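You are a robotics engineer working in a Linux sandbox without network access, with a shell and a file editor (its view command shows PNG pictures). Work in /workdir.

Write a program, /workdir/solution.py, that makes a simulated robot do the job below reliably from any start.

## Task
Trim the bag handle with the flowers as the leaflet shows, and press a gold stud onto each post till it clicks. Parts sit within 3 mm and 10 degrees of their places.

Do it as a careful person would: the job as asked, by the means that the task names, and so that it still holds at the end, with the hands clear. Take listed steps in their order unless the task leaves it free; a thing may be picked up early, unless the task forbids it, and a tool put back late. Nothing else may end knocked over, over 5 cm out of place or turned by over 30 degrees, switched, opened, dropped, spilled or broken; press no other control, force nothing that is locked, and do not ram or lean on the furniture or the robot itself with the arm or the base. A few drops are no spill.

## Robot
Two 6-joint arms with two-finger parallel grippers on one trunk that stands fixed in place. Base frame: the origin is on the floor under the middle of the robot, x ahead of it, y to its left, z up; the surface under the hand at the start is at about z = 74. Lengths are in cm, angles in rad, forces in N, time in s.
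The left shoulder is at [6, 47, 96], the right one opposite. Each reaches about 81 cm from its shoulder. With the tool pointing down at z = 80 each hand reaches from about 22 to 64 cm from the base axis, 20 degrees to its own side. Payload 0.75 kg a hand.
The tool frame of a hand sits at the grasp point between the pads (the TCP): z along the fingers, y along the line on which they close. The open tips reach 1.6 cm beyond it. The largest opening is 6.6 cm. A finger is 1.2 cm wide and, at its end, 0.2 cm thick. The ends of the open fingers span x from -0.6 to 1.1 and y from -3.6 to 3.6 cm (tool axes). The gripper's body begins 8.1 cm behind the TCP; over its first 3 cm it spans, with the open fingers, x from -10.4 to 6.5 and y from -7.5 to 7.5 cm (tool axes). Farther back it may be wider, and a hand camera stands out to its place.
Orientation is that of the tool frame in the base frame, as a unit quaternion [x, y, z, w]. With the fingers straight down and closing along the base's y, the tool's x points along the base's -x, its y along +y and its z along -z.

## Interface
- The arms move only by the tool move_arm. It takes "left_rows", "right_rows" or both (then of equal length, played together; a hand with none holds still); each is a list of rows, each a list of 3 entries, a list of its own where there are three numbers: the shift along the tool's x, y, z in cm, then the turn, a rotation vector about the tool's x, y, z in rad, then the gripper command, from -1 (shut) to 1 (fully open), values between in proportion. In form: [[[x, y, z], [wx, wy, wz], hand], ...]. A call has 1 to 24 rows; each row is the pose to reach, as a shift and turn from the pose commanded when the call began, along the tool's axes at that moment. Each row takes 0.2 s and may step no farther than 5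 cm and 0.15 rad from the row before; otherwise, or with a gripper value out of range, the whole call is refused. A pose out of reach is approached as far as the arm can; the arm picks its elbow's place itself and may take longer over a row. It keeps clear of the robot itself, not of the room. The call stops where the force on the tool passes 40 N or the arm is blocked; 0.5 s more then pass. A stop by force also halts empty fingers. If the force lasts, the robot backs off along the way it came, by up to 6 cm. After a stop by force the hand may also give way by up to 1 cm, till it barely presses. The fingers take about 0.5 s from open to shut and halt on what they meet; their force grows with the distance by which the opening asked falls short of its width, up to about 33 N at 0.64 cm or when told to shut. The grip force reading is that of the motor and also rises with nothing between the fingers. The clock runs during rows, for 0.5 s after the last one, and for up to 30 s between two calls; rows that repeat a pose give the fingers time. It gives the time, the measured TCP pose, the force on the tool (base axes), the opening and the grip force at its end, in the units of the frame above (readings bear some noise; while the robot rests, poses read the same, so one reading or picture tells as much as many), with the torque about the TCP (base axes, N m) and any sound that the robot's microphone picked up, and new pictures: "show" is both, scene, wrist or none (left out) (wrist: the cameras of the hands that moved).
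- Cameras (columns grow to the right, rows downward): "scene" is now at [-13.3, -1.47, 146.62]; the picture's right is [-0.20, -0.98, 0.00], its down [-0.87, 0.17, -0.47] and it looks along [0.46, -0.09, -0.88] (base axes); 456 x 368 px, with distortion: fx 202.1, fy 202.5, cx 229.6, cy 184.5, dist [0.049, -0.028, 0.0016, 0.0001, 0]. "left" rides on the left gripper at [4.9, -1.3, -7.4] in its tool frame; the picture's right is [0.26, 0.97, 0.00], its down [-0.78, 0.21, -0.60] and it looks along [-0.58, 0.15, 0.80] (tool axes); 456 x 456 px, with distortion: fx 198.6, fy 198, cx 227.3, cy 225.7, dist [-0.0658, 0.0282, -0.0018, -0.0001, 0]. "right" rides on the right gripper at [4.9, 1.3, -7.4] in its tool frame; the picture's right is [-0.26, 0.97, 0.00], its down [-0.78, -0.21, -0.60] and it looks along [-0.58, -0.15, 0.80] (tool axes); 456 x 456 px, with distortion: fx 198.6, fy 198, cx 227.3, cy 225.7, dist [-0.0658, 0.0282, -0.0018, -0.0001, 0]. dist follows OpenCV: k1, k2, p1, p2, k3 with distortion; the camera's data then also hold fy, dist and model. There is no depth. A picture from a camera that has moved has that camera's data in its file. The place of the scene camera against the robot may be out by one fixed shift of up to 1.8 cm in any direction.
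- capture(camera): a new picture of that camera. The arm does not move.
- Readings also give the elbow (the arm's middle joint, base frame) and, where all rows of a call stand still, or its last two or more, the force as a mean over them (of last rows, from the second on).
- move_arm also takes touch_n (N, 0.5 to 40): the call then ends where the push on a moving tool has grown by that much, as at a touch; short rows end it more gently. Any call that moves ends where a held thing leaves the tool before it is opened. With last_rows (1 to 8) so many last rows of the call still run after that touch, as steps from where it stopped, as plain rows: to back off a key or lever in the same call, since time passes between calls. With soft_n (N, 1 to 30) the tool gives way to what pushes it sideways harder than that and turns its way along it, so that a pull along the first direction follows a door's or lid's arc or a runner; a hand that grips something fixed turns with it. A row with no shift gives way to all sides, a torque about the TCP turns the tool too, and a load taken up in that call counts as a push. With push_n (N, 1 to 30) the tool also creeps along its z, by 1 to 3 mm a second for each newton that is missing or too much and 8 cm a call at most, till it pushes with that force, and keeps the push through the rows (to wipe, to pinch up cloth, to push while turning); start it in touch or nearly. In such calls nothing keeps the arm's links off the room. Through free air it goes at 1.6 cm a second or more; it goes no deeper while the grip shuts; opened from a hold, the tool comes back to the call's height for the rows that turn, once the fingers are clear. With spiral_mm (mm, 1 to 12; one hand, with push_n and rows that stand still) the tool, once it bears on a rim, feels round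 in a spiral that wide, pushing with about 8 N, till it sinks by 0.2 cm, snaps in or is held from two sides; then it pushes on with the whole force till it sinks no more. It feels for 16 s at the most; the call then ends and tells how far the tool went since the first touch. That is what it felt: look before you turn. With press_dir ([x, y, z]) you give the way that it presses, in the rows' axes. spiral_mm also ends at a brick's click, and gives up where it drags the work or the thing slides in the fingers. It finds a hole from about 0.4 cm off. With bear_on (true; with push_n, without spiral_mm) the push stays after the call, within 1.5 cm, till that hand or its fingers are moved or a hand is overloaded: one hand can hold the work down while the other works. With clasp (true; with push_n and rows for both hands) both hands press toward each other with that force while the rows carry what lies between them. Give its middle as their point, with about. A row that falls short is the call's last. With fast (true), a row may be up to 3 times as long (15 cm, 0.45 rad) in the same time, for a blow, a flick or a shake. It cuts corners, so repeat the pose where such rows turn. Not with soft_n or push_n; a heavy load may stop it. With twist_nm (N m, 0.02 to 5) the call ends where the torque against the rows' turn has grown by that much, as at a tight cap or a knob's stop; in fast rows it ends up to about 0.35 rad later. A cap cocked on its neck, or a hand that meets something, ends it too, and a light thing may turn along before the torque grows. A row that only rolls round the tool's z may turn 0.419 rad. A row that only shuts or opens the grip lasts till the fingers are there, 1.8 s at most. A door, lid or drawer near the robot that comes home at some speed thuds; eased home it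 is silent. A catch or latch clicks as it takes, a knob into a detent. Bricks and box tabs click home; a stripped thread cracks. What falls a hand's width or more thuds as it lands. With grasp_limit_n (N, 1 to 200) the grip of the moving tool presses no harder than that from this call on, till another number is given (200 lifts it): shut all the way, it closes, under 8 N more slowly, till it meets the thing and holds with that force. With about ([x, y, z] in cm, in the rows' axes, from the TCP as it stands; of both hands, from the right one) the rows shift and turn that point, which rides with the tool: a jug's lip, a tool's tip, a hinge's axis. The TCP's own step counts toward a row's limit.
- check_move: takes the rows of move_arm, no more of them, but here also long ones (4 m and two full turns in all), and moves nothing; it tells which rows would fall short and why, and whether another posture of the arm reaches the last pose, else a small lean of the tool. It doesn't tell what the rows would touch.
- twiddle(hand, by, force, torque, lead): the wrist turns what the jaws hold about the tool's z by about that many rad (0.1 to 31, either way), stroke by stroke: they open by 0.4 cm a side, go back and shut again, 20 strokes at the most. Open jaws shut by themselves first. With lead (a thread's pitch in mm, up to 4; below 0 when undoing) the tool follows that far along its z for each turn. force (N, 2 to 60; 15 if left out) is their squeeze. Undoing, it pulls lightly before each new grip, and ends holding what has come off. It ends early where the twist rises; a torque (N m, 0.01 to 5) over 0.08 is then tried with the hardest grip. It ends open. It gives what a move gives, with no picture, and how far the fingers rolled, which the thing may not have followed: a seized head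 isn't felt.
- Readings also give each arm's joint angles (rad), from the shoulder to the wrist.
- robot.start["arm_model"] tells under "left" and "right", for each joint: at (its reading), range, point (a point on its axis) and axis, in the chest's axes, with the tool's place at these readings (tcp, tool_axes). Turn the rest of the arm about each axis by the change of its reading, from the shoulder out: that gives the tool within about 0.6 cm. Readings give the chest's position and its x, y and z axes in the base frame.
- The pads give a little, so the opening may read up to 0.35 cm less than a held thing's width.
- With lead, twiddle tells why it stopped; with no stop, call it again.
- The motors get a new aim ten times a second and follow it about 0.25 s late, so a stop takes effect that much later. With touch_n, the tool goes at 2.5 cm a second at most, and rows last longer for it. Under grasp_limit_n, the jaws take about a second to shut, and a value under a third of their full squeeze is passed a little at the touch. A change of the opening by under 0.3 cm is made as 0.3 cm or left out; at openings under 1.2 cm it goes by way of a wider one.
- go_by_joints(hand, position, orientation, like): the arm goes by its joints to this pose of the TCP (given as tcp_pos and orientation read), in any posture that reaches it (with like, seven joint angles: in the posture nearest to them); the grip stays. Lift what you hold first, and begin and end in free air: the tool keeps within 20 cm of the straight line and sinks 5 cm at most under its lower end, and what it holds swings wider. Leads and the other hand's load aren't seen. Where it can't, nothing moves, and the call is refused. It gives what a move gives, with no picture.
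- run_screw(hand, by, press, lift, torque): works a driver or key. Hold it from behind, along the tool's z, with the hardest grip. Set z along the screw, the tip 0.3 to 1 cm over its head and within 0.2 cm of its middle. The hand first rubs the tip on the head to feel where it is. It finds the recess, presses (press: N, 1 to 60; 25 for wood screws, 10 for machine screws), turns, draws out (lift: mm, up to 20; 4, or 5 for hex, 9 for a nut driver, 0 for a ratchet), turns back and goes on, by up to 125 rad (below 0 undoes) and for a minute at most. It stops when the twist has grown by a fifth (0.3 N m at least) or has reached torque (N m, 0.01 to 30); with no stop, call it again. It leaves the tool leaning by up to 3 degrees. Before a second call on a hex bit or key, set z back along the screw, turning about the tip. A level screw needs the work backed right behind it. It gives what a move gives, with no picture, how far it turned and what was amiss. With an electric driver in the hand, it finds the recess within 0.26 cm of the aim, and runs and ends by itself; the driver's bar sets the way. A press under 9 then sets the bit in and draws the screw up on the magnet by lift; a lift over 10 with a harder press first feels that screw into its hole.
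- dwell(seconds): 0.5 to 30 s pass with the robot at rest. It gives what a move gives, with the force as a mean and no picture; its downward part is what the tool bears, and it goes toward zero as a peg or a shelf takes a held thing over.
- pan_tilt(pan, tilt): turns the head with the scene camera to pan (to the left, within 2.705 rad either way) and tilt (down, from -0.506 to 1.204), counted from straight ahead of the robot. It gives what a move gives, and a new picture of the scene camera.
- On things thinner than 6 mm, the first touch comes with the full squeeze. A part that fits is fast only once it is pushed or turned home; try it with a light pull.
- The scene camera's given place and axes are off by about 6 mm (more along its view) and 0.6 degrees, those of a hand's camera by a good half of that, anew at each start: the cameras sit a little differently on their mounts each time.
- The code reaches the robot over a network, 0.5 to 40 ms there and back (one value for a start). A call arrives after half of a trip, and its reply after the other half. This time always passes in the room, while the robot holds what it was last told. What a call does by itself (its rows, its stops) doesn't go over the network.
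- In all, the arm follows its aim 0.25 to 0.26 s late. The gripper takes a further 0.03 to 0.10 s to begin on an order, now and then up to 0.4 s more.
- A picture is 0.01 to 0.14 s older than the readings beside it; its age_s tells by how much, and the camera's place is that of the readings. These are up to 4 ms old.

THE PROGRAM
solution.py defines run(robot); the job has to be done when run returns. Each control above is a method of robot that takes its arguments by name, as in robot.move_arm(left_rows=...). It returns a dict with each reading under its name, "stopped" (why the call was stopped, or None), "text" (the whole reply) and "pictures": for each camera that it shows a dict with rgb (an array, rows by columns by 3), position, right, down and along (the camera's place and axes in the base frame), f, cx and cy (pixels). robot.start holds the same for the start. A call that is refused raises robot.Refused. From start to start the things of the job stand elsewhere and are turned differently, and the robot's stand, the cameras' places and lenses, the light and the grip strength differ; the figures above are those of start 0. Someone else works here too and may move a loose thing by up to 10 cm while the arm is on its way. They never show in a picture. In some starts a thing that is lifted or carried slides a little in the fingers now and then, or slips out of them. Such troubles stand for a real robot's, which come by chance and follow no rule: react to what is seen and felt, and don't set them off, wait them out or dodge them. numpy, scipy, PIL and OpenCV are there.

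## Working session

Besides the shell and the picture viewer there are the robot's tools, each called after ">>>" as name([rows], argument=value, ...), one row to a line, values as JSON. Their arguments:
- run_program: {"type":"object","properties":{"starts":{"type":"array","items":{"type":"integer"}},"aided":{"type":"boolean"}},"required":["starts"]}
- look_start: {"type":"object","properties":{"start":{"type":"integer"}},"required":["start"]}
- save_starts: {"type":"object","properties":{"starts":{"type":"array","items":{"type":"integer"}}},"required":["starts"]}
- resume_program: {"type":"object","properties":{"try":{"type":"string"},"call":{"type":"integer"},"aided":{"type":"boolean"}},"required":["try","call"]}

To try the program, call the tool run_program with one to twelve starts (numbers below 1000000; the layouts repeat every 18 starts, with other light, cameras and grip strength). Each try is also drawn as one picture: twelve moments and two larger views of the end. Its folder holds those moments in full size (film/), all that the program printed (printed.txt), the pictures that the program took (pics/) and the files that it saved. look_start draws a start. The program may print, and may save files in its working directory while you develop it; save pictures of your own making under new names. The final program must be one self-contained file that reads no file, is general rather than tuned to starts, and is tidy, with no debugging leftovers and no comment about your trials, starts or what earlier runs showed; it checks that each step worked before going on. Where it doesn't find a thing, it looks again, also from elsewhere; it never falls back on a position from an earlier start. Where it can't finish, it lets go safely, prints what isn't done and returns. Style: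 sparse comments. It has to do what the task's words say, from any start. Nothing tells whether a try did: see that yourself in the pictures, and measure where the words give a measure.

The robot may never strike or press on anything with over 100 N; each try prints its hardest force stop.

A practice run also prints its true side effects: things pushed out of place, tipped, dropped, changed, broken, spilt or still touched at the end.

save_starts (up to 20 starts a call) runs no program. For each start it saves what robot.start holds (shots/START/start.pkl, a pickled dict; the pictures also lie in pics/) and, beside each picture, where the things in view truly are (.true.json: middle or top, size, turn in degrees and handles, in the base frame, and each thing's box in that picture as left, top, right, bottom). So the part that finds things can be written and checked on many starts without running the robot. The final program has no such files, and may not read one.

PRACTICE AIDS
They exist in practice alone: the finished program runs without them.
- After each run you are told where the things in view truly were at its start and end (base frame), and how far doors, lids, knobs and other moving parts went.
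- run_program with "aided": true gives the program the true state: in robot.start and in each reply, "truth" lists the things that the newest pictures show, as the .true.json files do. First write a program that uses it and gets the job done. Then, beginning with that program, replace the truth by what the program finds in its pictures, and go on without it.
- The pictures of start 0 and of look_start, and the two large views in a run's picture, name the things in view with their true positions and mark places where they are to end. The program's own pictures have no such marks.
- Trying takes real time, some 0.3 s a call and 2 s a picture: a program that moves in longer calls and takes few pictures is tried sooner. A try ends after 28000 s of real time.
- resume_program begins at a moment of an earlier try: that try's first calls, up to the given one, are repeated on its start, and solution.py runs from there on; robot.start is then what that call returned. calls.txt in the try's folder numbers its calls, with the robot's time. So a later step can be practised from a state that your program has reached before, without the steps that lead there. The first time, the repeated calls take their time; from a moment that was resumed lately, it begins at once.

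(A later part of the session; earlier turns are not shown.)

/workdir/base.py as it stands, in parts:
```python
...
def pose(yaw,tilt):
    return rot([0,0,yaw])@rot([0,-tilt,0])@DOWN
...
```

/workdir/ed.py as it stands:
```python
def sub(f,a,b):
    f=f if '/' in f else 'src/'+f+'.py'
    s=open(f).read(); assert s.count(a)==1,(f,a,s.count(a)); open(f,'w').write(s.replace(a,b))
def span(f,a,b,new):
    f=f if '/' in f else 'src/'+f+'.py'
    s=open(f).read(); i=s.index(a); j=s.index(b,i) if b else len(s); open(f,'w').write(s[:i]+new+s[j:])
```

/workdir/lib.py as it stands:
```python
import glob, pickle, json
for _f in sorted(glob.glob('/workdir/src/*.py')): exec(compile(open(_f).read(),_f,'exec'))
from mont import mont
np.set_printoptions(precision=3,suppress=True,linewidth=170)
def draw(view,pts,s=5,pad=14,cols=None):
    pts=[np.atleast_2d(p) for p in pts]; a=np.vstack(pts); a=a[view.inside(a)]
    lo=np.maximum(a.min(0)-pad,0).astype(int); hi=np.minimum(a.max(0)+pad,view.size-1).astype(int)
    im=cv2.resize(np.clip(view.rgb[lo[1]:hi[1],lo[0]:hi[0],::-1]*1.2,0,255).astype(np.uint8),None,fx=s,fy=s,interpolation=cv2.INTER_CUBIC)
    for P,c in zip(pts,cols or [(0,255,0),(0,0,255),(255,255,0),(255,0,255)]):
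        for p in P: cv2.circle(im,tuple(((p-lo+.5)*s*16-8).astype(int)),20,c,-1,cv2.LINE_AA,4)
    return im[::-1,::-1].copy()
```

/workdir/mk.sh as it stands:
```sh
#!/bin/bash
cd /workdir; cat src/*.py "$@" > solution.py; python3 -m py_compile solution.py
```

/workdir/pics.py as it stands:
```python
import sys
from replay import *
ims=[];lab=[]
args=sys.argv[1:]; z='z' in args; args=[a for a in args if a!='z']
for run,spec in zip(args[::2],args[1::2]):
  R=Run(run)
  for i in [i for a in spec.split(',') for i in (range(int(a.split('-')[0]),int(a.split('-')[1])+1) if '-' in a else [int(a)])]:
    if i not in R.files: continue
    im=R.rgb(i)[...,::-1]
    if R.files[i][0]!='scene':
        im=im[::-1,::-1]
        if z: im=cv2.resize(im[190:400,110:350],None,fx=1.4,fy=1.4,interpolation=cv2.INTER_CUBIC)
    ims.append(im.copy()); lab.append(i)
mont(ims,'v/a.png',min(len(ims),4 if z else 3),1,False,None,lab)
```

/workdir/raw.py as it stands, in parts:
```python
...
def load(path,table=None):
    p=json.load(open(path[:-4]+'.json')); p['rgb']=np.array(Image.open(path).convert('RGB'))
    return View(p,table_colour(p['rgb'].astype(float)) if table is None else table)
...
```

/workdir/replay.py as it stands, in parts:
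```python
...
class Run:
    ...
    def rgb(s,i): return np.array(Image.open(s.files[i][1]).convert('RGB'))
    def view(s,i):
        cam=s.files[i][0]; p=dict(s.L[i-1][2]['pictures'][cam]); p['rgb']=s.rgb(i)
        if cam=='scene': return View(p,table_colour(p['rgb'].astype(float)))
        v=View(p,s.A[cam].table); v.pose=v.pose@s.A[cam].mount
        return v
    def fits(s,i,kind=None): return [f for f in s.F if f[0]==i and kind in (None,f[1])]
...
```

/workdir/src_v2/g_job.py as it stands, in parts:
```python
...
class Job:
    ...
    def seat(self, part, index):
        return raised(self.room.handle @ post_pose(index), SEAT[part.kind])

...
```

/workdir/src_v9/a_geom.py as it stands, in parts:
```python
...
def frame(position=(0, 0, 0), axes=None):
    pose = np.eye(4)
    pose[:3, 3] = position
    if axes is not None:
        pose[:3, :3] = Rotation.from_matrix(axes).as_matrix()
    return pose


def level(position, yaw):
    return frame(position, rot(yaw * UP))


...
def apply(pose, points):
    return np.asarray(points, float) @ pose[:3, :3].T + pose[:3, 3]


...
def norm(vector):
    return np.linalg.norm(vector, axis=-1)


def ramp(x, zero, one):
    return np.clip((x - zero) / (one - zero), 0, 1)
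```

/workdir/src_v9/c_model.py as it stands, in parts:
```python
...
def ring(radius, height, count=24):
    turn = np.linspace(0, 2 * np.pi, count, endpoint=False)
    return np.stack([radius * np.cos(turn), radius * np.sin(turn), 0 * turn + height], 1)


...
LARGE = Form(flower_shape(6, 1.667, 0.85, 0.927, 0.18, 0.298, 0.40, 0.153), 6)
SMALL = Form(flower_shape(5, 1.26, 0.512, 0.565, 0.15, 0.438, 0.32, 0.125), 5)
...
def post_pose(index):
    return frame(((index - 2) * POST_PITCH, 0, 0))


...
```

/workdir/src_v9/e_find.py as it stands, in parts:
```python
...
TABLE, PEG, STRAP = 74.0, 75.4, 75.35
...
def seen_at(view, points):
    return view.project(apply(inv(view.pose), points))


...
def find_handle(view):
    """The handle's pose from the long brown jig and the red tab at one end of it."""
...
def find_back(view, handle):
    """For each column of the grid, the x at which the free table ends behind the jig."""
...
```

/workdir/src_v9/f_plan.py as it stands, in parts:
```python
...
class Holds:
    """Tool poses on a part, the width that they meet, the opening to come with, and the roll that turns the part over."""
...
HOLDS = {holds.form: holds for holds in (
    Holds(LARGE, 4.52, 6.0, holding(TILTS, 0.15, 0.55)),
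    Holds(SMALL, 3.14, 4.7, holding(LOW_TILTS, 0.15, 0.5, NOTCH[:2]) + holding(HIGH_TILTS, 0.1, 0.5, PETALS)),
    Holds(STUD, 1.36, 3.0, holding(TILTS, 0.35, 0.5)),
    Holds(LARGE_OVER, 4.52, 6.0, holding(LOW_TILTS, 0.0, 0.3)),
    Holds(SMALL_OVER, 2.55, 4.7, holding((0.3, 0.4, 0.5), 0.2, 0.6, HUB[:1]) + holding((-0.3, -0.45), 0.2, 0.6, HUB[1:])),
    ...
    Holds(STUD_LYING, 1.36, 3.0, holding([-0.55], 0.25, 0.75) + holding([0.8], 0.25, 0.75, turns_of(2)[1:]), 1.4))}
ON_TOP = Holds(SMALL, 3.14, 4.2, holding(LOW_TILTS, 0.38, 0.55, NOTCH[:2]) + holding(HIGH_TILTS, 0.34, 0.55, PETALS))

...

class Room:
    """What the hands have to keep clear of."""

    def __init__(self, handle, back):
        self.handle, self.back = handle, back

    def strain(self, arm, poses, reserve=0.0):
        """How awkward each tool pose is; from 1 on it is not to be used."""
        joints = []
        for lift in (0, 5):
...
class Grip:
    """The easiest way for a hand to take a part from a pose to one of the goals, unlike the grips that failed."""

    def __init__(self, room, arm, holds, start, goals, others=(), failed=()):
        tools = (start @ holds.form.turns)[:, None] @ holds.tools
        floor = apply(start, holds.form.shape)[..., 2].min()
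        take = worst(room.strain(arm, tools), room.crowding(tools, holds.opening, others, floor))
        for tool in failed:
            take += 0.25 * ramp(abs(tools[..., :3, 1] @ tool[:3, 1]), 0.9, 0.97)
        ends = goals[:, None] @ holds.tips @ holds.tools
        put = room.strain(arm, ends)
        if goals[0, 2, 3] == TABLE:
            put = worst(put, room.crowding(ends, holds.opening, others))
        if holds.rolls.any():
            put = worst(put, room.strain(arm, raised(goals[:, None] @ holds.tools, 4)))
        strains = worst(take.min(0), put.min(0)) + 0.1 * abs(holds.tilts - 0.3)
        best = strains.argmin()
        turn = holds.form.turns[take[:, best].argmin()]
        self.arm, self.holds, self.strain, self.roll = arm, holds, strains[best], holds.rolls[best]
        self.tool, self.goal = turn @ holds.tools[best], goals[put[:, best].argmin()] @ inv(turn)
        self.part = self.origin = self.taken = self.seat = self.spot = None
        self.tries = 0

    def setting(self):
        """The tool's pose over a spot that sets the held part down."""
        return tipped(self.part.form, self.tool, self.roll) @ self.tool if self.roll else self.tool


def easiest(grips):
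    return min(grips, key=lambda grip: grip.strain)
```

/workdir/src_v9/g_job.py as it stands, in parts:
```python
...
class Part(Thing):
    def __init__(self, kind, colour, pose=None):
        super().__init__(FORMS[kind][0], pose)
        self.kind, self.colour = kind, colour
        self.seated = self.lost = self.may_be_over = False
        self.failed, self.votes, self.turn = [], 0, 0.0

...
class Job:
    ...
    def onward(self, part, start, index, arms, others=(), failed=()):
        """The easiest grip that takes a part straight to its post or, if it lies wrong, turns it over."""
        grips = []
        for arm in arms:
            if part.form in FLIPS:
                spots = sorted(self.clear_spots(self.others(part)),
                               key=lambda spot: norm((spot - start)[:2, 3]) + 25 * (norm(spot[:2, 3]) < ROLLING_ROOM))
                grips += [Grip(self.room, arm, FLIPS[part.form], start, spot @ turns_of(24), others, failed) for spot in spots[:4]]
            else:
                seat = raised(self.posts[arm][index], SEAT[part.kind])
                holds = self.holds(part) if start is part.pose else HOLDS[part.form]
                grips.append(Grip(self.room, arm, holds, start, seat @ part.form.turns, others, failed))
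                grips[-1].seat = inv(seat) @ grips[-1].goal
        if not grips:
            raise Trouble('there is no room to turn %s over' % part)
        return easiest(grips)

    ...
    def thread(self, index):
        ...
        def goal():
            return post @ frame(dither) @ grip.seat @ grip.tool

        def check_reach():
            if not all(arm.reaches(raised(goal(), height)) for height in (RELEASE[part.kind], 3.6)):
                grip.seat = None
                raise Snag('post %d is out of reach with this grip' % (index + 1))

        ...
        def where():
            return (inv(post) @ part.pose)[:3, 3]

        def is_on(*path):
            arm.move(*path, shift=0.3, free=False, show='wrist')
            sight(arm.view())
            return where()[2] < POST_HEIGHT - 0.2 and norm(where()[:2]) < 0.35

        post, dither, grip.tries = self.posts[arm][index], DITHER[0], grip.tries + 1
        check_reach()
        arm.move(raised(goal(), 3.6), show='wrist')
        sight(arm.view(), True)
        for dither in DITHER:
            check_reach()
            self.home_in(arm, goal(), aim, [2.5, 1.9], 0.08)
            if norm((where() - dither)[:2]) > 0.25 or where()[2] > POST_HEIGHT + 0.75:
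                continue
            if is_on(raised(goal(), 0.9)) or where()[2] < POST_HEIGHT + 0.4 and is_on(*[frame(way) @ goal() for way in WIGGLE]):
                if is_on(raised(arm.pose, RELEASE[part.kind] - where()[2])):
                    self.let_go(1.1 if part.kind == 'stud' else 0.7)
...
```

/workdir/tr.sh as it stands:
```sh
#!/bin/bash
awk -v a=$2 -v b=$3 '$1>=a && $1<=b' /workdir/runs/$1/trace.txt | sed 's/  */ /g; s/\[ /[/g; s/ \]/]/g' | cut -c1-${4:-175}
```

```bash
cd /workdir && ./tr.sh 043_start221 76 83 165 | grep -v "part LARGE"; grep -n "choose" runs/043_start221/trace.txt | sed -n 3,18p | sed 's/  */ /g' | cut -c1-90; python pics.py 043_start221 121-124
```

```text
76 hndl 2 [56, 52, 56, 6, 0, 0, 0] [49.71 -2.71 75.57] d [-0.01 -0.01 -0.01 0.01 0.02 -0.] rel [-0.06 0.18 1.95 0.1 0.12 -0.4]
77 hndl 2 [56, 37, 65, 25, 0, 0, 0] [49.71 -2.73 75.57] d [0.01 0.01 0.01 -0. -0.02 0.] rel [-0.45 0.4 1.42 0.73 0.3 0.46]
78 hndl 2 [57, 42, 69, 27, 0, 0, 0] [49.72 -2.72 75.55] d [-0.01 0.01 -0.02 0.04 0.02 0.05] rel [-0.34 0.3 1.41 0.31 0.45 -0.04]
79 hndl 2 [57, 64, 56, 0, 0, 0, 0] [49.72 -2.73 75.58] d [0.01 0. 0.03 0.03 -0. -0.1] rel [-0.12 -0.07 2.35 0.18 -0.14 0.23]
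80 hndl 2 [58, 53, 64, 0, 0, 0, 0] [49.71 -2.76 75.54] d [0.03 -0.01 -0.04 -0. -0.02 0.01] rel [-0.13 -0.17 2.1 -0.24 -0.07 -0.03]
81 hndl 2 [57, 48, 56, 5, 0, 0, 0] [49.71 -2.75 75.55] d [-0.02 0. 0. -0.01 -0.01 0.01] rel [-0.11 -0.16 1.97 -0.31 0.04 -0.19]
82 hndl 2 [56, 36, 69, 25, 0, 0, 0] [49.73 -2.75 75.56] d [0.01 0.02 0.01 0.01 0.01 0.01] rel [-0.3 -0.07 1.41 -0.12 0.55 -0.38]
83 hndl 2 [58, 35, 68, 23, 0, 0, 0] [49.74 -2.74 75.55] d [-0.01 0. -0.01 -0.01 0.02 -0.05] rel [-0.38 -0.03 1.42 0.32 0.23 0.14]
55:23 choose left tilt -0.15 strain 0.23 relay [33.8 2.6 74. ]
59:25 choose left tilt 0.20 strain 0.78 [49.32 2.58 75.53]
87:39 choose right tilt 0.68 strain 0.78 [49.34 -2.85 75.56]
89:43 choose right tilt 0.68 strain 0.77 [49.34 -2.85 75.56]
102:53 choose right tilt 0.62 strain 0.69 [49.34 -2.85 75.56]
107:55 choose right tilt 0.62 strain 0.69 [49.34 -2.85 75.56]
223:111 choose right tilt 0.62 strain 0.75 [49.39 -3. 75.45]
225:113 choose right tilt 0.62 strain 0.74 [49.39 -3. 75.45]
285:139 choose right tilt 0.62 strain 0.70 [49.38 -3.05 75.45]
287:141 choose right tilt 0.62 strain 0.70 [49.38 -3.05 75.45]
351:167 choose right tilt 0.62 strain 0.71 [49.38 -3.06 75.43]
353:169 choose right tilt 0.62 strain 0.71 [49.38 -3.06 75.43]
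414:196 choose right tilt 0.68 strain 0.77 [49.37 -2.99 75.46]
416:198 choose right tilt 0.68 strain 0.77 [49.37 -2.99 75.46]
523:247 choose right tilt 0.68 strain 0.77 [49.46 -2.98 75.46]
525:249 choose right tilt 0.68 strain 0.78 [49.46 -2.98 75.46]
```

View /workdir/v/a.png

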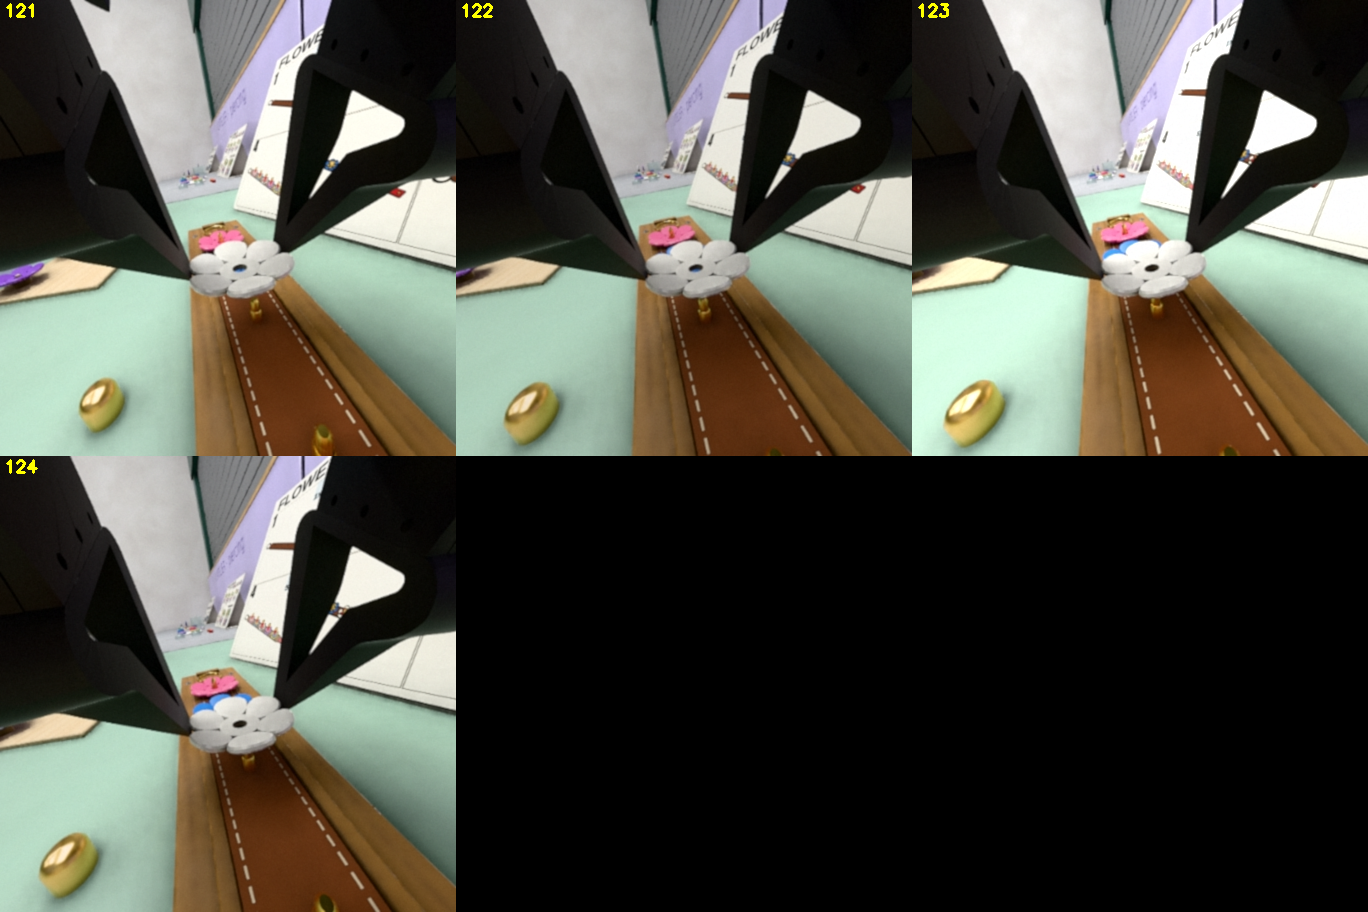

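```bash
cd /workdir && cat > t_alias.py <<'E'
from replay import *
import sys,collections
NM={'LARGE':'large flower','SMALL':'small flower','STUD':'press stud'}
OS={'LARGE':.11,'SMALL':.12,'STUD':-.22}
out=[]
for f in sorted(glob.glob('runs/0*/log.pkl')):
    run=f.split('/')[1]
    if not 22<=int(run[:3]) or run[:3] in ('029','030','031','032','036','037','038','039','040','041'): continue
    st,L,F=pickle.load(open(f,'rb'))
    if not st.get('truth') and not any(r.get('truth') for _,_,r in L): continue
    H=None; Hs={}
    for i,(n,kw,r) in enumerate(L):
        for t in r.get('truth') or []:
            if t['name']=='bag handle': H=t
        Hs[i+1]=H
    by=collections.defaultdict(list)
    for x in F: by[x[0]].append(x)
    for i,fs in by.items():
        if fs[0][1]!='part' or fs[-1][1]!='handle' or len(fs)!=2 or Hs.get(i) is None: continue
        form=fs[0][3][0]
        if form not in NM: continue
        part,post,index=fs[0][4],fs[-1][4],fs[-1][3][1]
        rel=(part-post)[:3,3]
        if not(1.6<rel[2]<3.3 and norm(rel[:2])<.6): continue
        T=[t for t in L[i-1][2].get('truth') or [] if t['name']==NM[form] and t['foot_top_z'][0]>76.6]
        if not T: continue
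        t=min(T,key=lambda t:norm(np.array(t['centre'][:2])-part[:2,3]))
        H=Hs[i]; a=np.radians(H['yaw']); tp=np.array(H['centre'][:2])+((index-2)*5.6-0.05)*np.array([np.cos(a),np.sin(a)])
        ray=(part-fs[0][2])[:3,3]; ray/=norm(ray)
        e=(np.array(t['centre'][:2])-tp)-(rel[:2]-OS[form]*ray[:2])
        out.append((run,i,form,index,e[0],e[1],abs(ray[1])))
pickle.dump(out,open('alias.pkl','wb'))
print(len(out))
for form in NM:
    for lo,hi in ((0,.3),(.3,.6),(.6,.75),(.75,1)):
        a=np.array([o[4:6] for o in out if o[2]==form and lo<=o[6]<hi])
        if len(a): print(form,lo,hi,len(a),'med',np.median(a,0).round(2),'p95',np.percentile(abs(a),95,axis=0).round(2),'max',abs(a).max(0).round(2))
g=collections.defaultdict(list)
for o in out:
    if np.hypot(o[4],o[5])>.3: g[o[0],o[2],o[3]].append(o)
for k,v in g.items(): print(k,len(v),v[0][1],np.median([o[4:] for o in v],0).round(2))
E
python t_alias.py | cut -c1-140
```

```text
4411
LARGE 0 0.3 826 med [-0.04 -0.11] p95 [0.16 0.25] max [0.32 0.37]
LARGE 0.3 0.6 196 med [-0.04 -0.11] p95 [0.23 0.28] max [0.3  0.34]
LARGE 0.6 0.75 3 med [0.05 0.23] p95 [0.05 0.27] max [0.05 0.27]
LARGE 0.75 1 178 med [0.02 0.45] p95 [0.1  0.55] max [0.11 0.59]
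SMALL 0 0.3 558 med [-0.   -0.12] p95 [0.2  0.33] max [0.4  0.42]
SMALL 0.3 0.6 310 med [ 0.02 -0.11] p95 [0.18 0.34] max [0.3  0.47]
SMALL 0.6 0.75 207 med [-0.07 -0.05] p95 [0.27 0.24] max [0.35 0.37]
SMALL 0.75 1 13 med [0.03 0.06] p95 [0.14 0.26] max [0.16 0.27]
STUD 0 0.3 862 med [-0.05 -0.1 ] p95 [0.5  0.23] max [7.96 3.92]
STUD 0.3 0.6 1193 med [ 0.01 -0.07] p95 [3.23 0.35] max [8.43 4.76]
STUD 0.6 0.75 62 med [-0.19  0.06] p95 [0.32 0.2 ] max [0.39 0.25]
STUD 0.75 1 3 med [ 0.05 -0.21] p95 [0.06 0.23] max [0.06 0.23]
('023_start0', 'STUD', 2) 1 440 [-0.29  0.09  0.46]
('023_start0', 'STUD', 3) 3 511 [-0.26 -0.2   0.4 ]
('024_start1', 'STUD', 1) 235 464 [-0.34  0.02  0.41]
('024_start2', 'LARGE', 3) 3 86 [-0.29 -0.14  0.33]
('024_start2', 'STUD', 2) 1 352 [-0.32  0.02  0.46]
('024_start3', 'SMALL', 0) 1 150 [-0.1  -0.34  0.36]
('024_start3', 'STUD', 1) 186 278 [-0.42 -0.09  0.22]
('024_start3', 'STUD', 3) 2 786 [-0.49  0.01  0.27]
('024_start3', 'STUD', 4) 2 825 [-0.31  0.08  0.52]
('024_start5', 'SMALL', 0) 1 150 [ 0.07 -0.32  0.29]
('024_start5', 'STUD', 0) 2 251 [-0.18 -0.26  0.18]
('024_start5', 'STUD', 1) 1 276 [-0.3  -0.08  0.39]
('024_start5', 'STUD', 2) 1 299 [-0.21 -0.22  0.39]
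('024_start7', 'STUD', 3) 1 593 [-0.25 -0.21  0.34]
('025_start1', 'LARGE', 2) 15 63 [-0.    0.48  0.89]
('025_start3', 'SMALL', 4) 3 271 [-0.25 -0.21  0.7 ]
('025_start7', 'SMALL', 2) 1 225 [-0.3  -0.06  0.67]
('025_start8', 'LARGE', 4) 1 82 [0.01 0.37 0.8 ]
('025_start8', 'STUD', 1) 9 264 [ 0.45 -0.06  0.1 ]
('026_start29', 'SMALL', 4) 1 254 [0.16 0.26 0.81]
('026_start33', 'LARGE', 2) 3 49 [ 0.08 -0.29  0.38]
('026_start33', 'LARGE', 3) 1 67 [ 0.15 -0.3   0.32]
('026_start33', 'SMALL', 3) 5 198 [ 0.08 -0.35  0.37]
('026_start33', 'STUD', 1) 3 281 [ 0.06 -0.33  0.38]
('026_start33', 'STUD', 2) 8 316 [ 0.08 -0.31  0.46]
('026_start34', 'LARGE', 0) 1 17 [-0.08 -0.3   0.15]
('026_start34', 'LARGE', 1) 4 32 [-0.04 -0.31  0.21]
('026_start34', 'SMALL', 3) 1 203 [ 0.27 -0.25  0.24]
('026_start34', 'SMALL', 4) 2 219 [ 0.22 -0.22  0.16]
('026_start34', 'STUD', 1) 3 274 [ 0.07 -0.31  0.38]
('026_start34', 'STUD', 2) 6 314 [ 0.04 -0.31  0.42]
('026_start34', 'STUD', 3) 3 363 [ 0.05 -0.32  0.34]
('026_start34', 'STUD', 4) 1 406 [ 0.32 -0.05  0.23]
('027_start29', 'SMALL', 4) 1 255 [0.11 0.31 0.74]
('027_start30', 'SMALL', 0) 4 120 [ 0.08 -0.35  0.61]
('027_start30', 'SMALL', 3) 4 209 [-0.12 -0.33  0.28]
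('027_start30', 'SMALL', 4) 1 227 [-0.08 -0.33  0.18]
('027_start33', 'SMALL', 3) 2 224 [ 0.04 -0.33  0.36]
('027_start33', 'STUD', 2) 4 328 [ 0.17 -0.27  0.46]
('027_start34', 'LARGE', 1) 1 32 [-0.06 -0.3   0.2 ]
('027_start34', 'LARGE', 2) 2 50 [-0.14 -0.3   0.23]
('027_start34', 'LARGE', 3) 3 66 [ 0.01 -0.43  0.84]
('027_start34', 'LARGE', 4) 1 99 [ 0.12 -0.35  0.24]
('027_start34', 'SMALL', 0) 1 137 [-0.07 -0.34  0.23]
('027_start34', 'SMALL', 3) 1 197 [ 0.03 -0.32  0.24]
('027_start34', 'SMALL', 4) 2 212 [ 0.11 -0.3   0.15]
('027_start34', 'STUD', 0) 1 248 [-0.23 -0.29  0.14]
('027_start34', 'STUD', 1) 8 277 [ 0.05 -0.35  0.37]
('027_start34', 'STUD', 4) 1 361 [ 0.12 -0.28  0.21]
('028_start37', 'LARGE', 2) 18 63 [0.06 0.47 0.87]
('028_start38', 'LARGE', 2) 2 65 [-0.32 -0.08  0.29]
('028_start39', 'SMALL', 0) 2 131 [ 0.03 -0.45  0.56]
('028_start39', 'SMALL', 2) 2 173 [-0.23 -0.24  0.29]
('028_start39', 'STUD', 0) 1 245 [-0.09 -0.31  0.48]
('028_start41', 'LARGE', 2) 4 52 [-0.02  0.51  0.87]
('028_start43', 'SMALL', 2) 1 184 [-0.31  0.11  0.71]
('028_start45', 'SMALL', 2) 1 233 [-0.21 -0.23  0.62]
('028_start45', 'SMALL', 3) 1 264 [-0.19 -0.24  0.66]
('028_start45', 'STUD', 2) 1 397 [-0.28 -0.13  0.28]
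('028_start46', 'STUD', 0) 18 309 [ 0.3  -0.23  0.31]
('028_start58', 'SMALL', 1) 4 212 [ 0.09 -0.29  0.18]
('028_start58', 'SMALL', 2) 1 229 [ 0.13 -0.29  0.31]
('034_start111', 'LARGE', 4) 3 212 [-0.3  -0.12  0.28]
('034_start111', 'SMALL', 2) 1 288 [-0.23 -0.23  0.28]
('042_start109', 'LARGE', 2) 18 67 [0.09 0.47 0.9 ]
('042_start210', 'LARGE', 3) 2 103 [-0.12 -0.3   0.28]
('042_start210', 'SMALL', 3) 2 235 [-0.17 -0.41  0.31]
('042_start210', 'SMALL', 4) 13 250 [-0.1  -0.37  0.18]
('042_start210', 'STUD', 3) 3 371 [-0.13 -0.28  0.43]
('042_start211', 'SMALL', 2) 4 164 [-0.39 -0.03  0.25]
('042_start213', 'LARGE', 2) 2 55 [ 0.04 -0.32  0.37]
('042_start213', 'SMALL', 3) 3 193 [ 0.01 -0.36  0.35]
('042_start213', 'STUD', 2) 1 327 [ 0.08 -0.3   0.47]
('042_start213', 'STUD', 4) 2 384 [ 0.25 -0.19  0.27]
('043_start211', 'SMALL', 2) 3 186 [-0.32 -0.02  0.27]
('043_start211', 'STUD', 1) 5 329 [ 0.26 -0.23  0.1 ]
('043_start214', 'LARGE', 1) 1 34 [-0.08 -0.32  0.19]
('043_start214', 'LARGE', 2) 2 48 [-0.08 -0.36  0.21]
('043_start214', 'LARGE', 3) 3 67 [ 0.09 -0.38  0.84]
('043_start214', 'SMALL', 0) 5 134 [-0.06 -0.36  0.26]
('043_start214', 'SMALL', 3) 2 199 [ 0.05 -0.38  0.26]
('043_start214', 'SMALL', 4) 2 215 [ 0.13 -0.36  0.18]
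('043_start214', 'STUD', 0) 1 237 [-0.08 -0.33  0.18]
('043_start214', 'STUD', 1) 1 260 [ 0.06 -0.37  0.38]
('043_start214', 'STUD', 3) 2 309 [-0.05 -0.33  0.35]
('043_start214', 'STUD', 4) 1 358 [-0.06 -0.34  0.51]
('043_start217', 'LARGE', 2) 15 83 [0.05 0.53 0.88]
('043_start218', 'STUD', 1) 1 323 [ 0.1  -0.29  0.23]
('043_start218', 'STUD', 2) 16 367 [ 0.15 -0.32  0.46]
('043_start219', 'SMALL', 0) 2 251 [-0.1  -0.33  0.39]
('043_start219', 'STUD', 1) 1 402 [-0.29 -0.15  0.19]
('043_start220', 'LARGE', 1) 2 60 [-0.05 -0.3   0.34]
('043_start220', 'SMALL', 1) 2 186 [-0.11 -0.32  0.22]
('043_start220', 'SMALL', 2) 3 214 [-0.12 -0.34  0.33]
('043_start221', 'LARGE', 1) 1 34 [-0.17 -0.26  0.22]
('043_start221', 'LARGE', 2) 75 63 [0.01 0.44 0.87]
('043_start223', 'SMALL', 2) 1 194 [-0.28  0.1   0.66]
('043_start223', 'SMALL', 4) 2 224 [ 0.05 -0.3   0.18]
('043_start224', 'LARGE', 4) 3 88 [0.01 0.33 0.8 ]
('043_start224', 'SMALL', 3) 4 191 [-0.02 -0.33  0.29]
('043_start224', 'SMALL', 4) 1 210 [ 0.09 -0.29  0.2 ]
('043_start224', 'STUD', 1) 2 254 [ 0.34 -0.03  0.12]
```

```bash
cd /workdir && cat > t_postz.py <<'E'
from replay import *
import sys
A=pickle.load(open('alias.pkl','rb'))
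S={}
for o in A:
    if o[2]=='LARGE' and o[6]>.75: S.setdefault((o[0],o[3]),[]).append(o)
print({k:(len(v),round(np.median([o[5] for o in v]),2)) for k,v in S.items()})
ims=[]
for (run,index),v in list(S.items())[:40]:
    R=Run(run); o=v[0]; i=o[1]
    vw=R.view(i); post=R.fits(i,'handle')[-1][4]@frame((0.5*(o[5]>.3),0,0))
    p=seen_at(vw,apply(post,[(0,0,.5)]))[0].astype(int)
    im=np.pad(R.rgb(i),((24,24),(24,24),(0,0)))[p[1]:p[1]+48,p[0]:p[0]+48]
    im=cv2.resize(np.clip(im*1.3,0,255).astype(np.uint8)[...,::-1],None,fx=4,fy=4,interpolation=cv2.INTER_CUBIC).copy()
    for q in seen_at(vw,apply(post,np.vstack([ring(.2,0,10),ring(.2,1.4,10)]))): cv2.circle(im,tuple(((q-p+24.5)*4).astype(int)),1,(0,255,0),-1)
    im=im[::-1,::-1].copy(); cv2.putText(im,run[:3]+run[9:]+' %d'%index,(2,12),0,.45,(255,255,255),1); ims.append(im)
ims=ims[:14]; ims+=[ims[0]*0]*(-len(ims)%7)
cv2.imwrite('v/a.png',np.vstack([np.hstack(ims[k:k+7]) for k in range(0,len(ims),7)]))
E
python t_postz.py | sed 's/np.float64//g; s/_start/_/g'
```

```text
{('025_1', 2): (15, (0.48)), ('025_8', 4): (4, (0.2)), ('026_34', 3): (2, (0.1)), ('027_34', 3): (5, (-0.32)), ('027_8', 4): (2, (0.2)), ('028_37', 2): (18, (0.47)), ('028_41', 2): (4, (0.51)), ('042_109', 2): (21, (0.46)), ('043_214', 3): (3, (-0.38)), ('043_217', 2): (15, (0.53)), ('043_221', 2): (84, (0.43)), ('043_224', 4): (5, (0.31))}
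```

View /workdir/v/a.png

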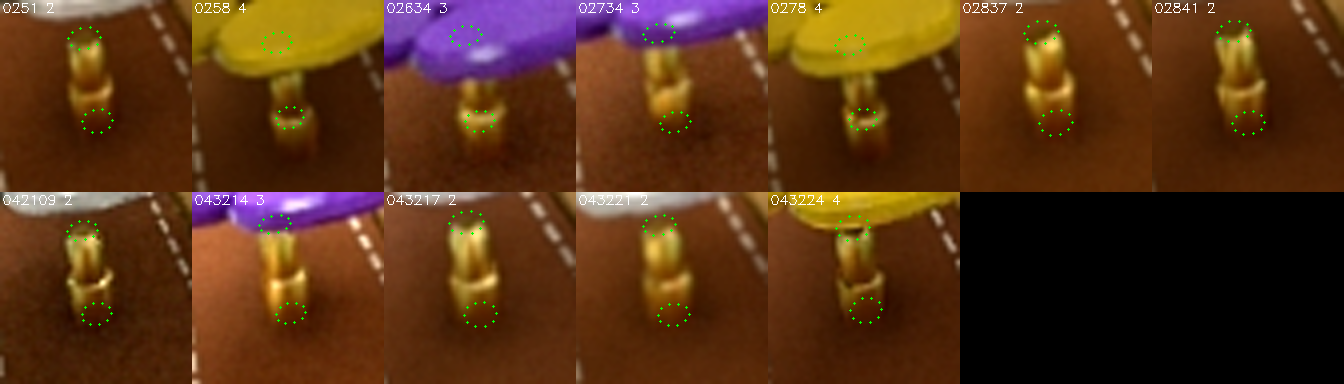

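```bash
cd /workdir && cat t_plan.py | head -50; ls shots | tr '\n' ' '
```

```text
from t_det import *
import os
O=pickle.load(open('lay.pkl','rb'))
class P:
    def __init__(s,kind,pose): s.kind,s.pose=kind,pose
for k in range(18):
    st=pickle.load(open(f'shots/{k}/start.pkl','rb'))
    if k==0: arms=[Arm(Fake(st),s) for s in ('left','right')]
    h=level(HP[k]+(STRAP,),-np.pi/2)
    f=f'runs/013_start{k}/log.pkl'
    if os.path.exists(f):
        p=pickle.load(open(f,'rb'))[1][2][2]['pictures']['scene']; v=View(p,table_colour(p['rgb'].astype(float)))
        hs=find_handle(v); v.pose[:2,3]+=(h-hs)[:2,3]
        back=find_back(v,h)
    else: back=np.full(GRID.shape[1],HP[k][0]+12)
    room=Room(h,back)
    g=lambda n:[t for (nm,_),t in O[k]['T'].items() if nm==n]
    s=''; t0=time.time()
    B=lambda *a,**kw:min((best_grip(room,arm,*a,**kw) for arm in arms),key=lambda b:b.strain)
    fmt=lambda b:' %s%d:%d'%(b.arm.side[0].upper(),100*np.arcsin(-b.tool[2,0]*-1)*-1 if 0 else 100*np.arcsin(-b.tool[2,0]),100*b.strain)
    for kind in ('large','small'):
        s+=' |'
        for i,t in enumerate(g(kind+' flower')[:5]):
            s+=fmt(B(kind,level(t['centre'][:2]+[75.4],np.radians(t['yaw'])),raised(h@post_pose(i),SEAT[kind])))
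    s+=' | post'
    for i in range(5): s+=fmt(B('stud',level((HP[k][0]-14,0,74),0),raised(h@post_pose(i),.8)))
    s+=' | pick'
    for t in g('press stud'): s+=fmt(B('stud',level(t['centre'][:2]+[74],0),frame((38,0,74)),any_turn=True))
    print(k,s)
0 1 10 11 12 13 14 15 16 17 2 3 4 5 6 7 8 9 
```

```bash
cd /workdir && cat > t_plan2.py <<'E'
from replay import *
import re
done={}
for f in sorted(glob.glob('runs/0*/log.pkl'))[::-1]:
    run=f.split('/')[1]; k=int(run.split('start')[1])%18
    if k in done or run[:3] in ('029','030','031','032','036','037','038','039','040','041') or int(run[:3])<24: continue
    try:
        R=Run(run); i=min(i for i in R.files if R.files[i][0]=='scene'); v=R.view(i); h=find_handle(v)
    except Exception as e: continue
    T=[t for t in R.st['truth'] if t['name']=='large flower']
    H=[t for _,_,r in R.L for t in r.get('truth') or [] if t['name']=='bag handle']
    if len(T)<5 or not H: continue
    hh=level(H[0]['centre'][:2]+[STRAP],-np.pi/2); v.pose[:2,3]+=(hh-h)[:2,3]
    room=Room(hh,find_back(v,hh)); s=''
    for idx,t in enumerate(T):
        start=level(t['centre'][:2]+[75.4],np.radians(t['yaw'])); seat=hh@post_pose(idx); s+=' |'
        for turns in (LARGE.turns,LARGE.turns[[1,2,4,5]]):
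            g=easiest(Grip(room,a,HOLDS[LARGE],start,seat@turns) for a in R.A.values())
            s+=' %s%d'%(g.arm.side[0],100*g.strain)
        s+=' (%d)'%(100*min(room.strain(a,(seat@turns)[:,None]@HOLDS[LARGE].tools).min() for a in R.A.values()))
    done[k]=s
for k in sorted(done): print(k,done[k])
E
python t_plan2.py
```

```text
0  | l64 l65 (21) | l81 l81 (10) | l76 l76 (29) | r43 r43 (19) | l299 l299 (12)
1  | l40 l40 (10) | l86 l86 (18) | r70 r78 (18) | r34 r34 (10) | r104 r105 (6)
2  | l46 l46 (7) | l74 l74 (17) | l76 l76 (31) | l103 l103 (63) | l191 l191 (43)
3  | l47 l47 (9) | l61 l61 (11) | l66 l66 (21) | l86 l86 (32) | l115 l115 (64)
4  | l87 l87 (53) | l132 l132 (54) | r71 r71 (30) | r33 r33 (32) | r73 r73 (32)
5  | l37 l37 (10) | l78 l78 (18) | r74 l81 (18) | r55 r55 (10) | r103 r103 (5)
6  | l30 l30 (7) | l57 l57 (11) | l55 l55 (18) | r43 r43 (17) | l140 l140 (10)
7  | l19 l19 (6) | l66 l66 (11) | l56 l56 (18) | r35 r35 (17) | r113 r113 (10)
8  | l8 l8 (6) | l46 l46 (11) | l40 l40 (18) | r19 r19 (17) | r69 r76 (10)
9  | l43 l43 (7) | l76 l76 (17) | l81 l81 (31) | l107 l107 (63) | l197 l197 (43)
10  | l75 l75 (27) | l106 l106 (53) | l114 l114 (52) | r72 r72 (24) | l336 l336 (7)
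11  | l29 l29 (6) | l54 l54 (11) | l61 l61 (22) | l86 l86 (32) | l108 l108 (65)
12  | l46 l46 (5) | l74 l74 (10) | l76 l76 (29) | r48 r48 (19) | l296 l296 (12)
13  | l18 l18 (0) | l41 l41 (3) | l29 l29 (7) | l57 l57 (13) | l84 l84 (22)
14  | l45 l45 (13) | l80 l80 (33) | l86 l86 (57) | r55 r55 (48) | l334 l334 (21)
15  | l25 l25 (5) | l62 l62 (10) | l58 l58 (29) | r45 r45 (19) | r50 r50 (12)
16  | l33 l33 (6) | l62 l62 (11) | l57 l57 (18) | r66 r69 (17) | l149 l149 (10)
17  | l23 l23 (2) | l53 l53 (6) | l47 l47 (13) | l70 l70 (19) | l115 l115 (15)
```

```bash
cd /workdir && python - <<'E'
from ed import *
sub('f_plan','''ON_TOP = Holds(SMALL''','''# Along the strap a camera cannot tell one stitch from the next, so a bare post is come at from the side.
SIDEWAYS = LARGE.turns[[1, 2, 4, 5]]
ON_TOP = Holds(SMALL''')
sub('f_plan','''class Room:
''','''def likeness(poses, tools):
    """Grows with each of the tool poses that closes along the same line."""
    return sum(0.25 * ramp(abs(poses[..., :3, 1] @ tool[:3, 1]), 0.9, 0.97) for tool in tools)


class Room:
''')
sub('f_plan','''unlike the grips that failed."""''','''unlike the grips that failed or missed."""''')
sub('f_plan','others=(), failed=()):','others=(), failed=(), missed=()):')
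sub('f_plan','''others, floor))
        for tool in failed:
            take += 0.25 * ramp(abs(tools[..., :3, 1] @ tool[:3, 1]), 0.9, 0.97)
''','''others, floor)) + likeness(tools, failed)
''')
sub('f_plan','put = room.strain(arm, ends)\n','put = room.strain(arm, ends) + np.minimum(likeness(ends, missed), 0.5)\n')
sub('g_job','self.failed, self.votes, self.turn = [], 0, 0.0','self.failed, self.tried, self.votes, self.turn = [], [], 0, 0.0')
sub('g_job','''                grips.append(Grip(self.room, arm, holds, start, seat @ part.form.turns, others, failed))
''','''                goals = seat @ (SIDEWAYS if part.form is LARGE else part.form.turns)
                grips.append(Grip(self.room, arm, holds, start, goals, others, failed, part.tried[1:]))
''')
sub('g_job','''grip.tries + 1
        check_reach()
''','''grip.tries + 1
        part.tried.append(goal())
        check_reach()
''')
E
diff -r src src_v9 | head -60; ./mk.sh dev/hooks.py && python -c "import solution"; ./tr.sh 043_start220 400 424 140 | grep -v "hndl\|part " | head -30; grep -n "is_on_post\|PRESS\|THREAD\|MOUNT" runs/043_start220/trace.txt | awk -F: '{print $2}' | awk '$1>255 && $1<300' | tr '\n' ';'
```

```text
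diff -r src/f_plan.py src_v9/f_plan.py
62,63d61
< # Along the strap a camera cannot tell one stitch from the next, so a bare post is come at from the side.
< SIDEWAYS = LARGE.turns[[1, 2, 4, 5]]
76,80d73
< def likeness(poses, tools):
<     """Grows with each of the tool poses that closes along the same line."""
<     return sum(0.25 * ramp(abs(poses[..., :3, 1] @ tool[:3, 1]), 0.9, 0.97) for tool in tools)
< 
< 
122c115
<     """The easiest way for a hand to take a part from a pose to one of the goals, unlike the grips that failed or missed."""
---
>     """The easiest way for a hand to take a part from a pose to one of the goals, unlike the grips that failed."""
124c117
<     def __init__(self, room, arm, holds, start, goals, others=(), failed=(), missed=()):
---
>     def __init__(self, room, arm, holds, start, goals, others=(), failed=()):
127c120,122
<         take = worst(room.strain(arm, tools), room.crowding(tools, holds.opening, others, floor)) + likeness(tools, failed)
---
>         take = worst(room.strain(arm, tools), room.crowding(tools, holds.opening, others, floor))
>         for tool in failed:
>             take += 0.25 * ramp(abs(tools[..., :3, 1] @ tool[:3, 1]), 0.9, 0.97)
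129c124
<         put = room.strain(arm, ends) + np.minimum(likeness(ends, missed), 0.5)
---
>         put = room.strain(arm, ends)
diff -r src/g_job.py src_v9/g_job.py
38c38
<         self.failed, self.tried, self.votes, self.turn = [], [], 0, 0.0
---
>         self.failed, self.votes, self.turn = [], 0, 0.0
258,259c258
<                 goals = seat @ (SIDEWAYS if part.form is LARGE else part.form.turns)
<                 grips.append(Grip(self.room, arm, holds, start, goals, others, failed, part.tried[1:]))
---
>                 grips.append(Grip(self.room, arm, holds, start, seat @ part.form.turns, others, failed))
453d451
<         part.tried.append(goal())
404 opening 1.39
404 THREAD 4
412 is_on_post True -0.0
412 PRESS 4 34
417 !! move_arm None ['heard: snap']
417 IS_PUT_RIGHT 4
419 is_on_post True -0.9
419 is_on_post True 0.5
419 IS_PUT_RIGHT 3
420 is_on_post True -0.4
420 is_on_post True -1.8
420 IS_PUT_RIGHT 2
421 is_on_post True -0.2
421 is_on_post True -0.2
421 IS_PUT_RIGHT 1
422 is_on_post True 0.3
422 is_on_post True 3.0
422 IS_PUT_RIGHT 0
424 is_on_post True -17.1
424 is_on_post True -18.1
424 STRAIGHTEN the large pink flower 0
257 THREAD 4;264 is_on_post True 0.4;265 is_on_post True -1.2;265 is_on_post True -0.0;266 is_on_post True 0.2;266 is_on_post True -1.9;267 is_on_post True -0.1;267 is_on_post True 0.4;268 is_on_post True 1.0;268 is_on_post True 2.6;270 is_on_post True -0.6;270 is_on_post True 0.6;270 MOUNT a gold stud 0;277 THREAD 0;286 is_on_post True -0.0;286 PRESS 0 34;291 is_on_post True -0.0;291 PRESS 0 38;295 MOUNT a gold stud 1;
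```

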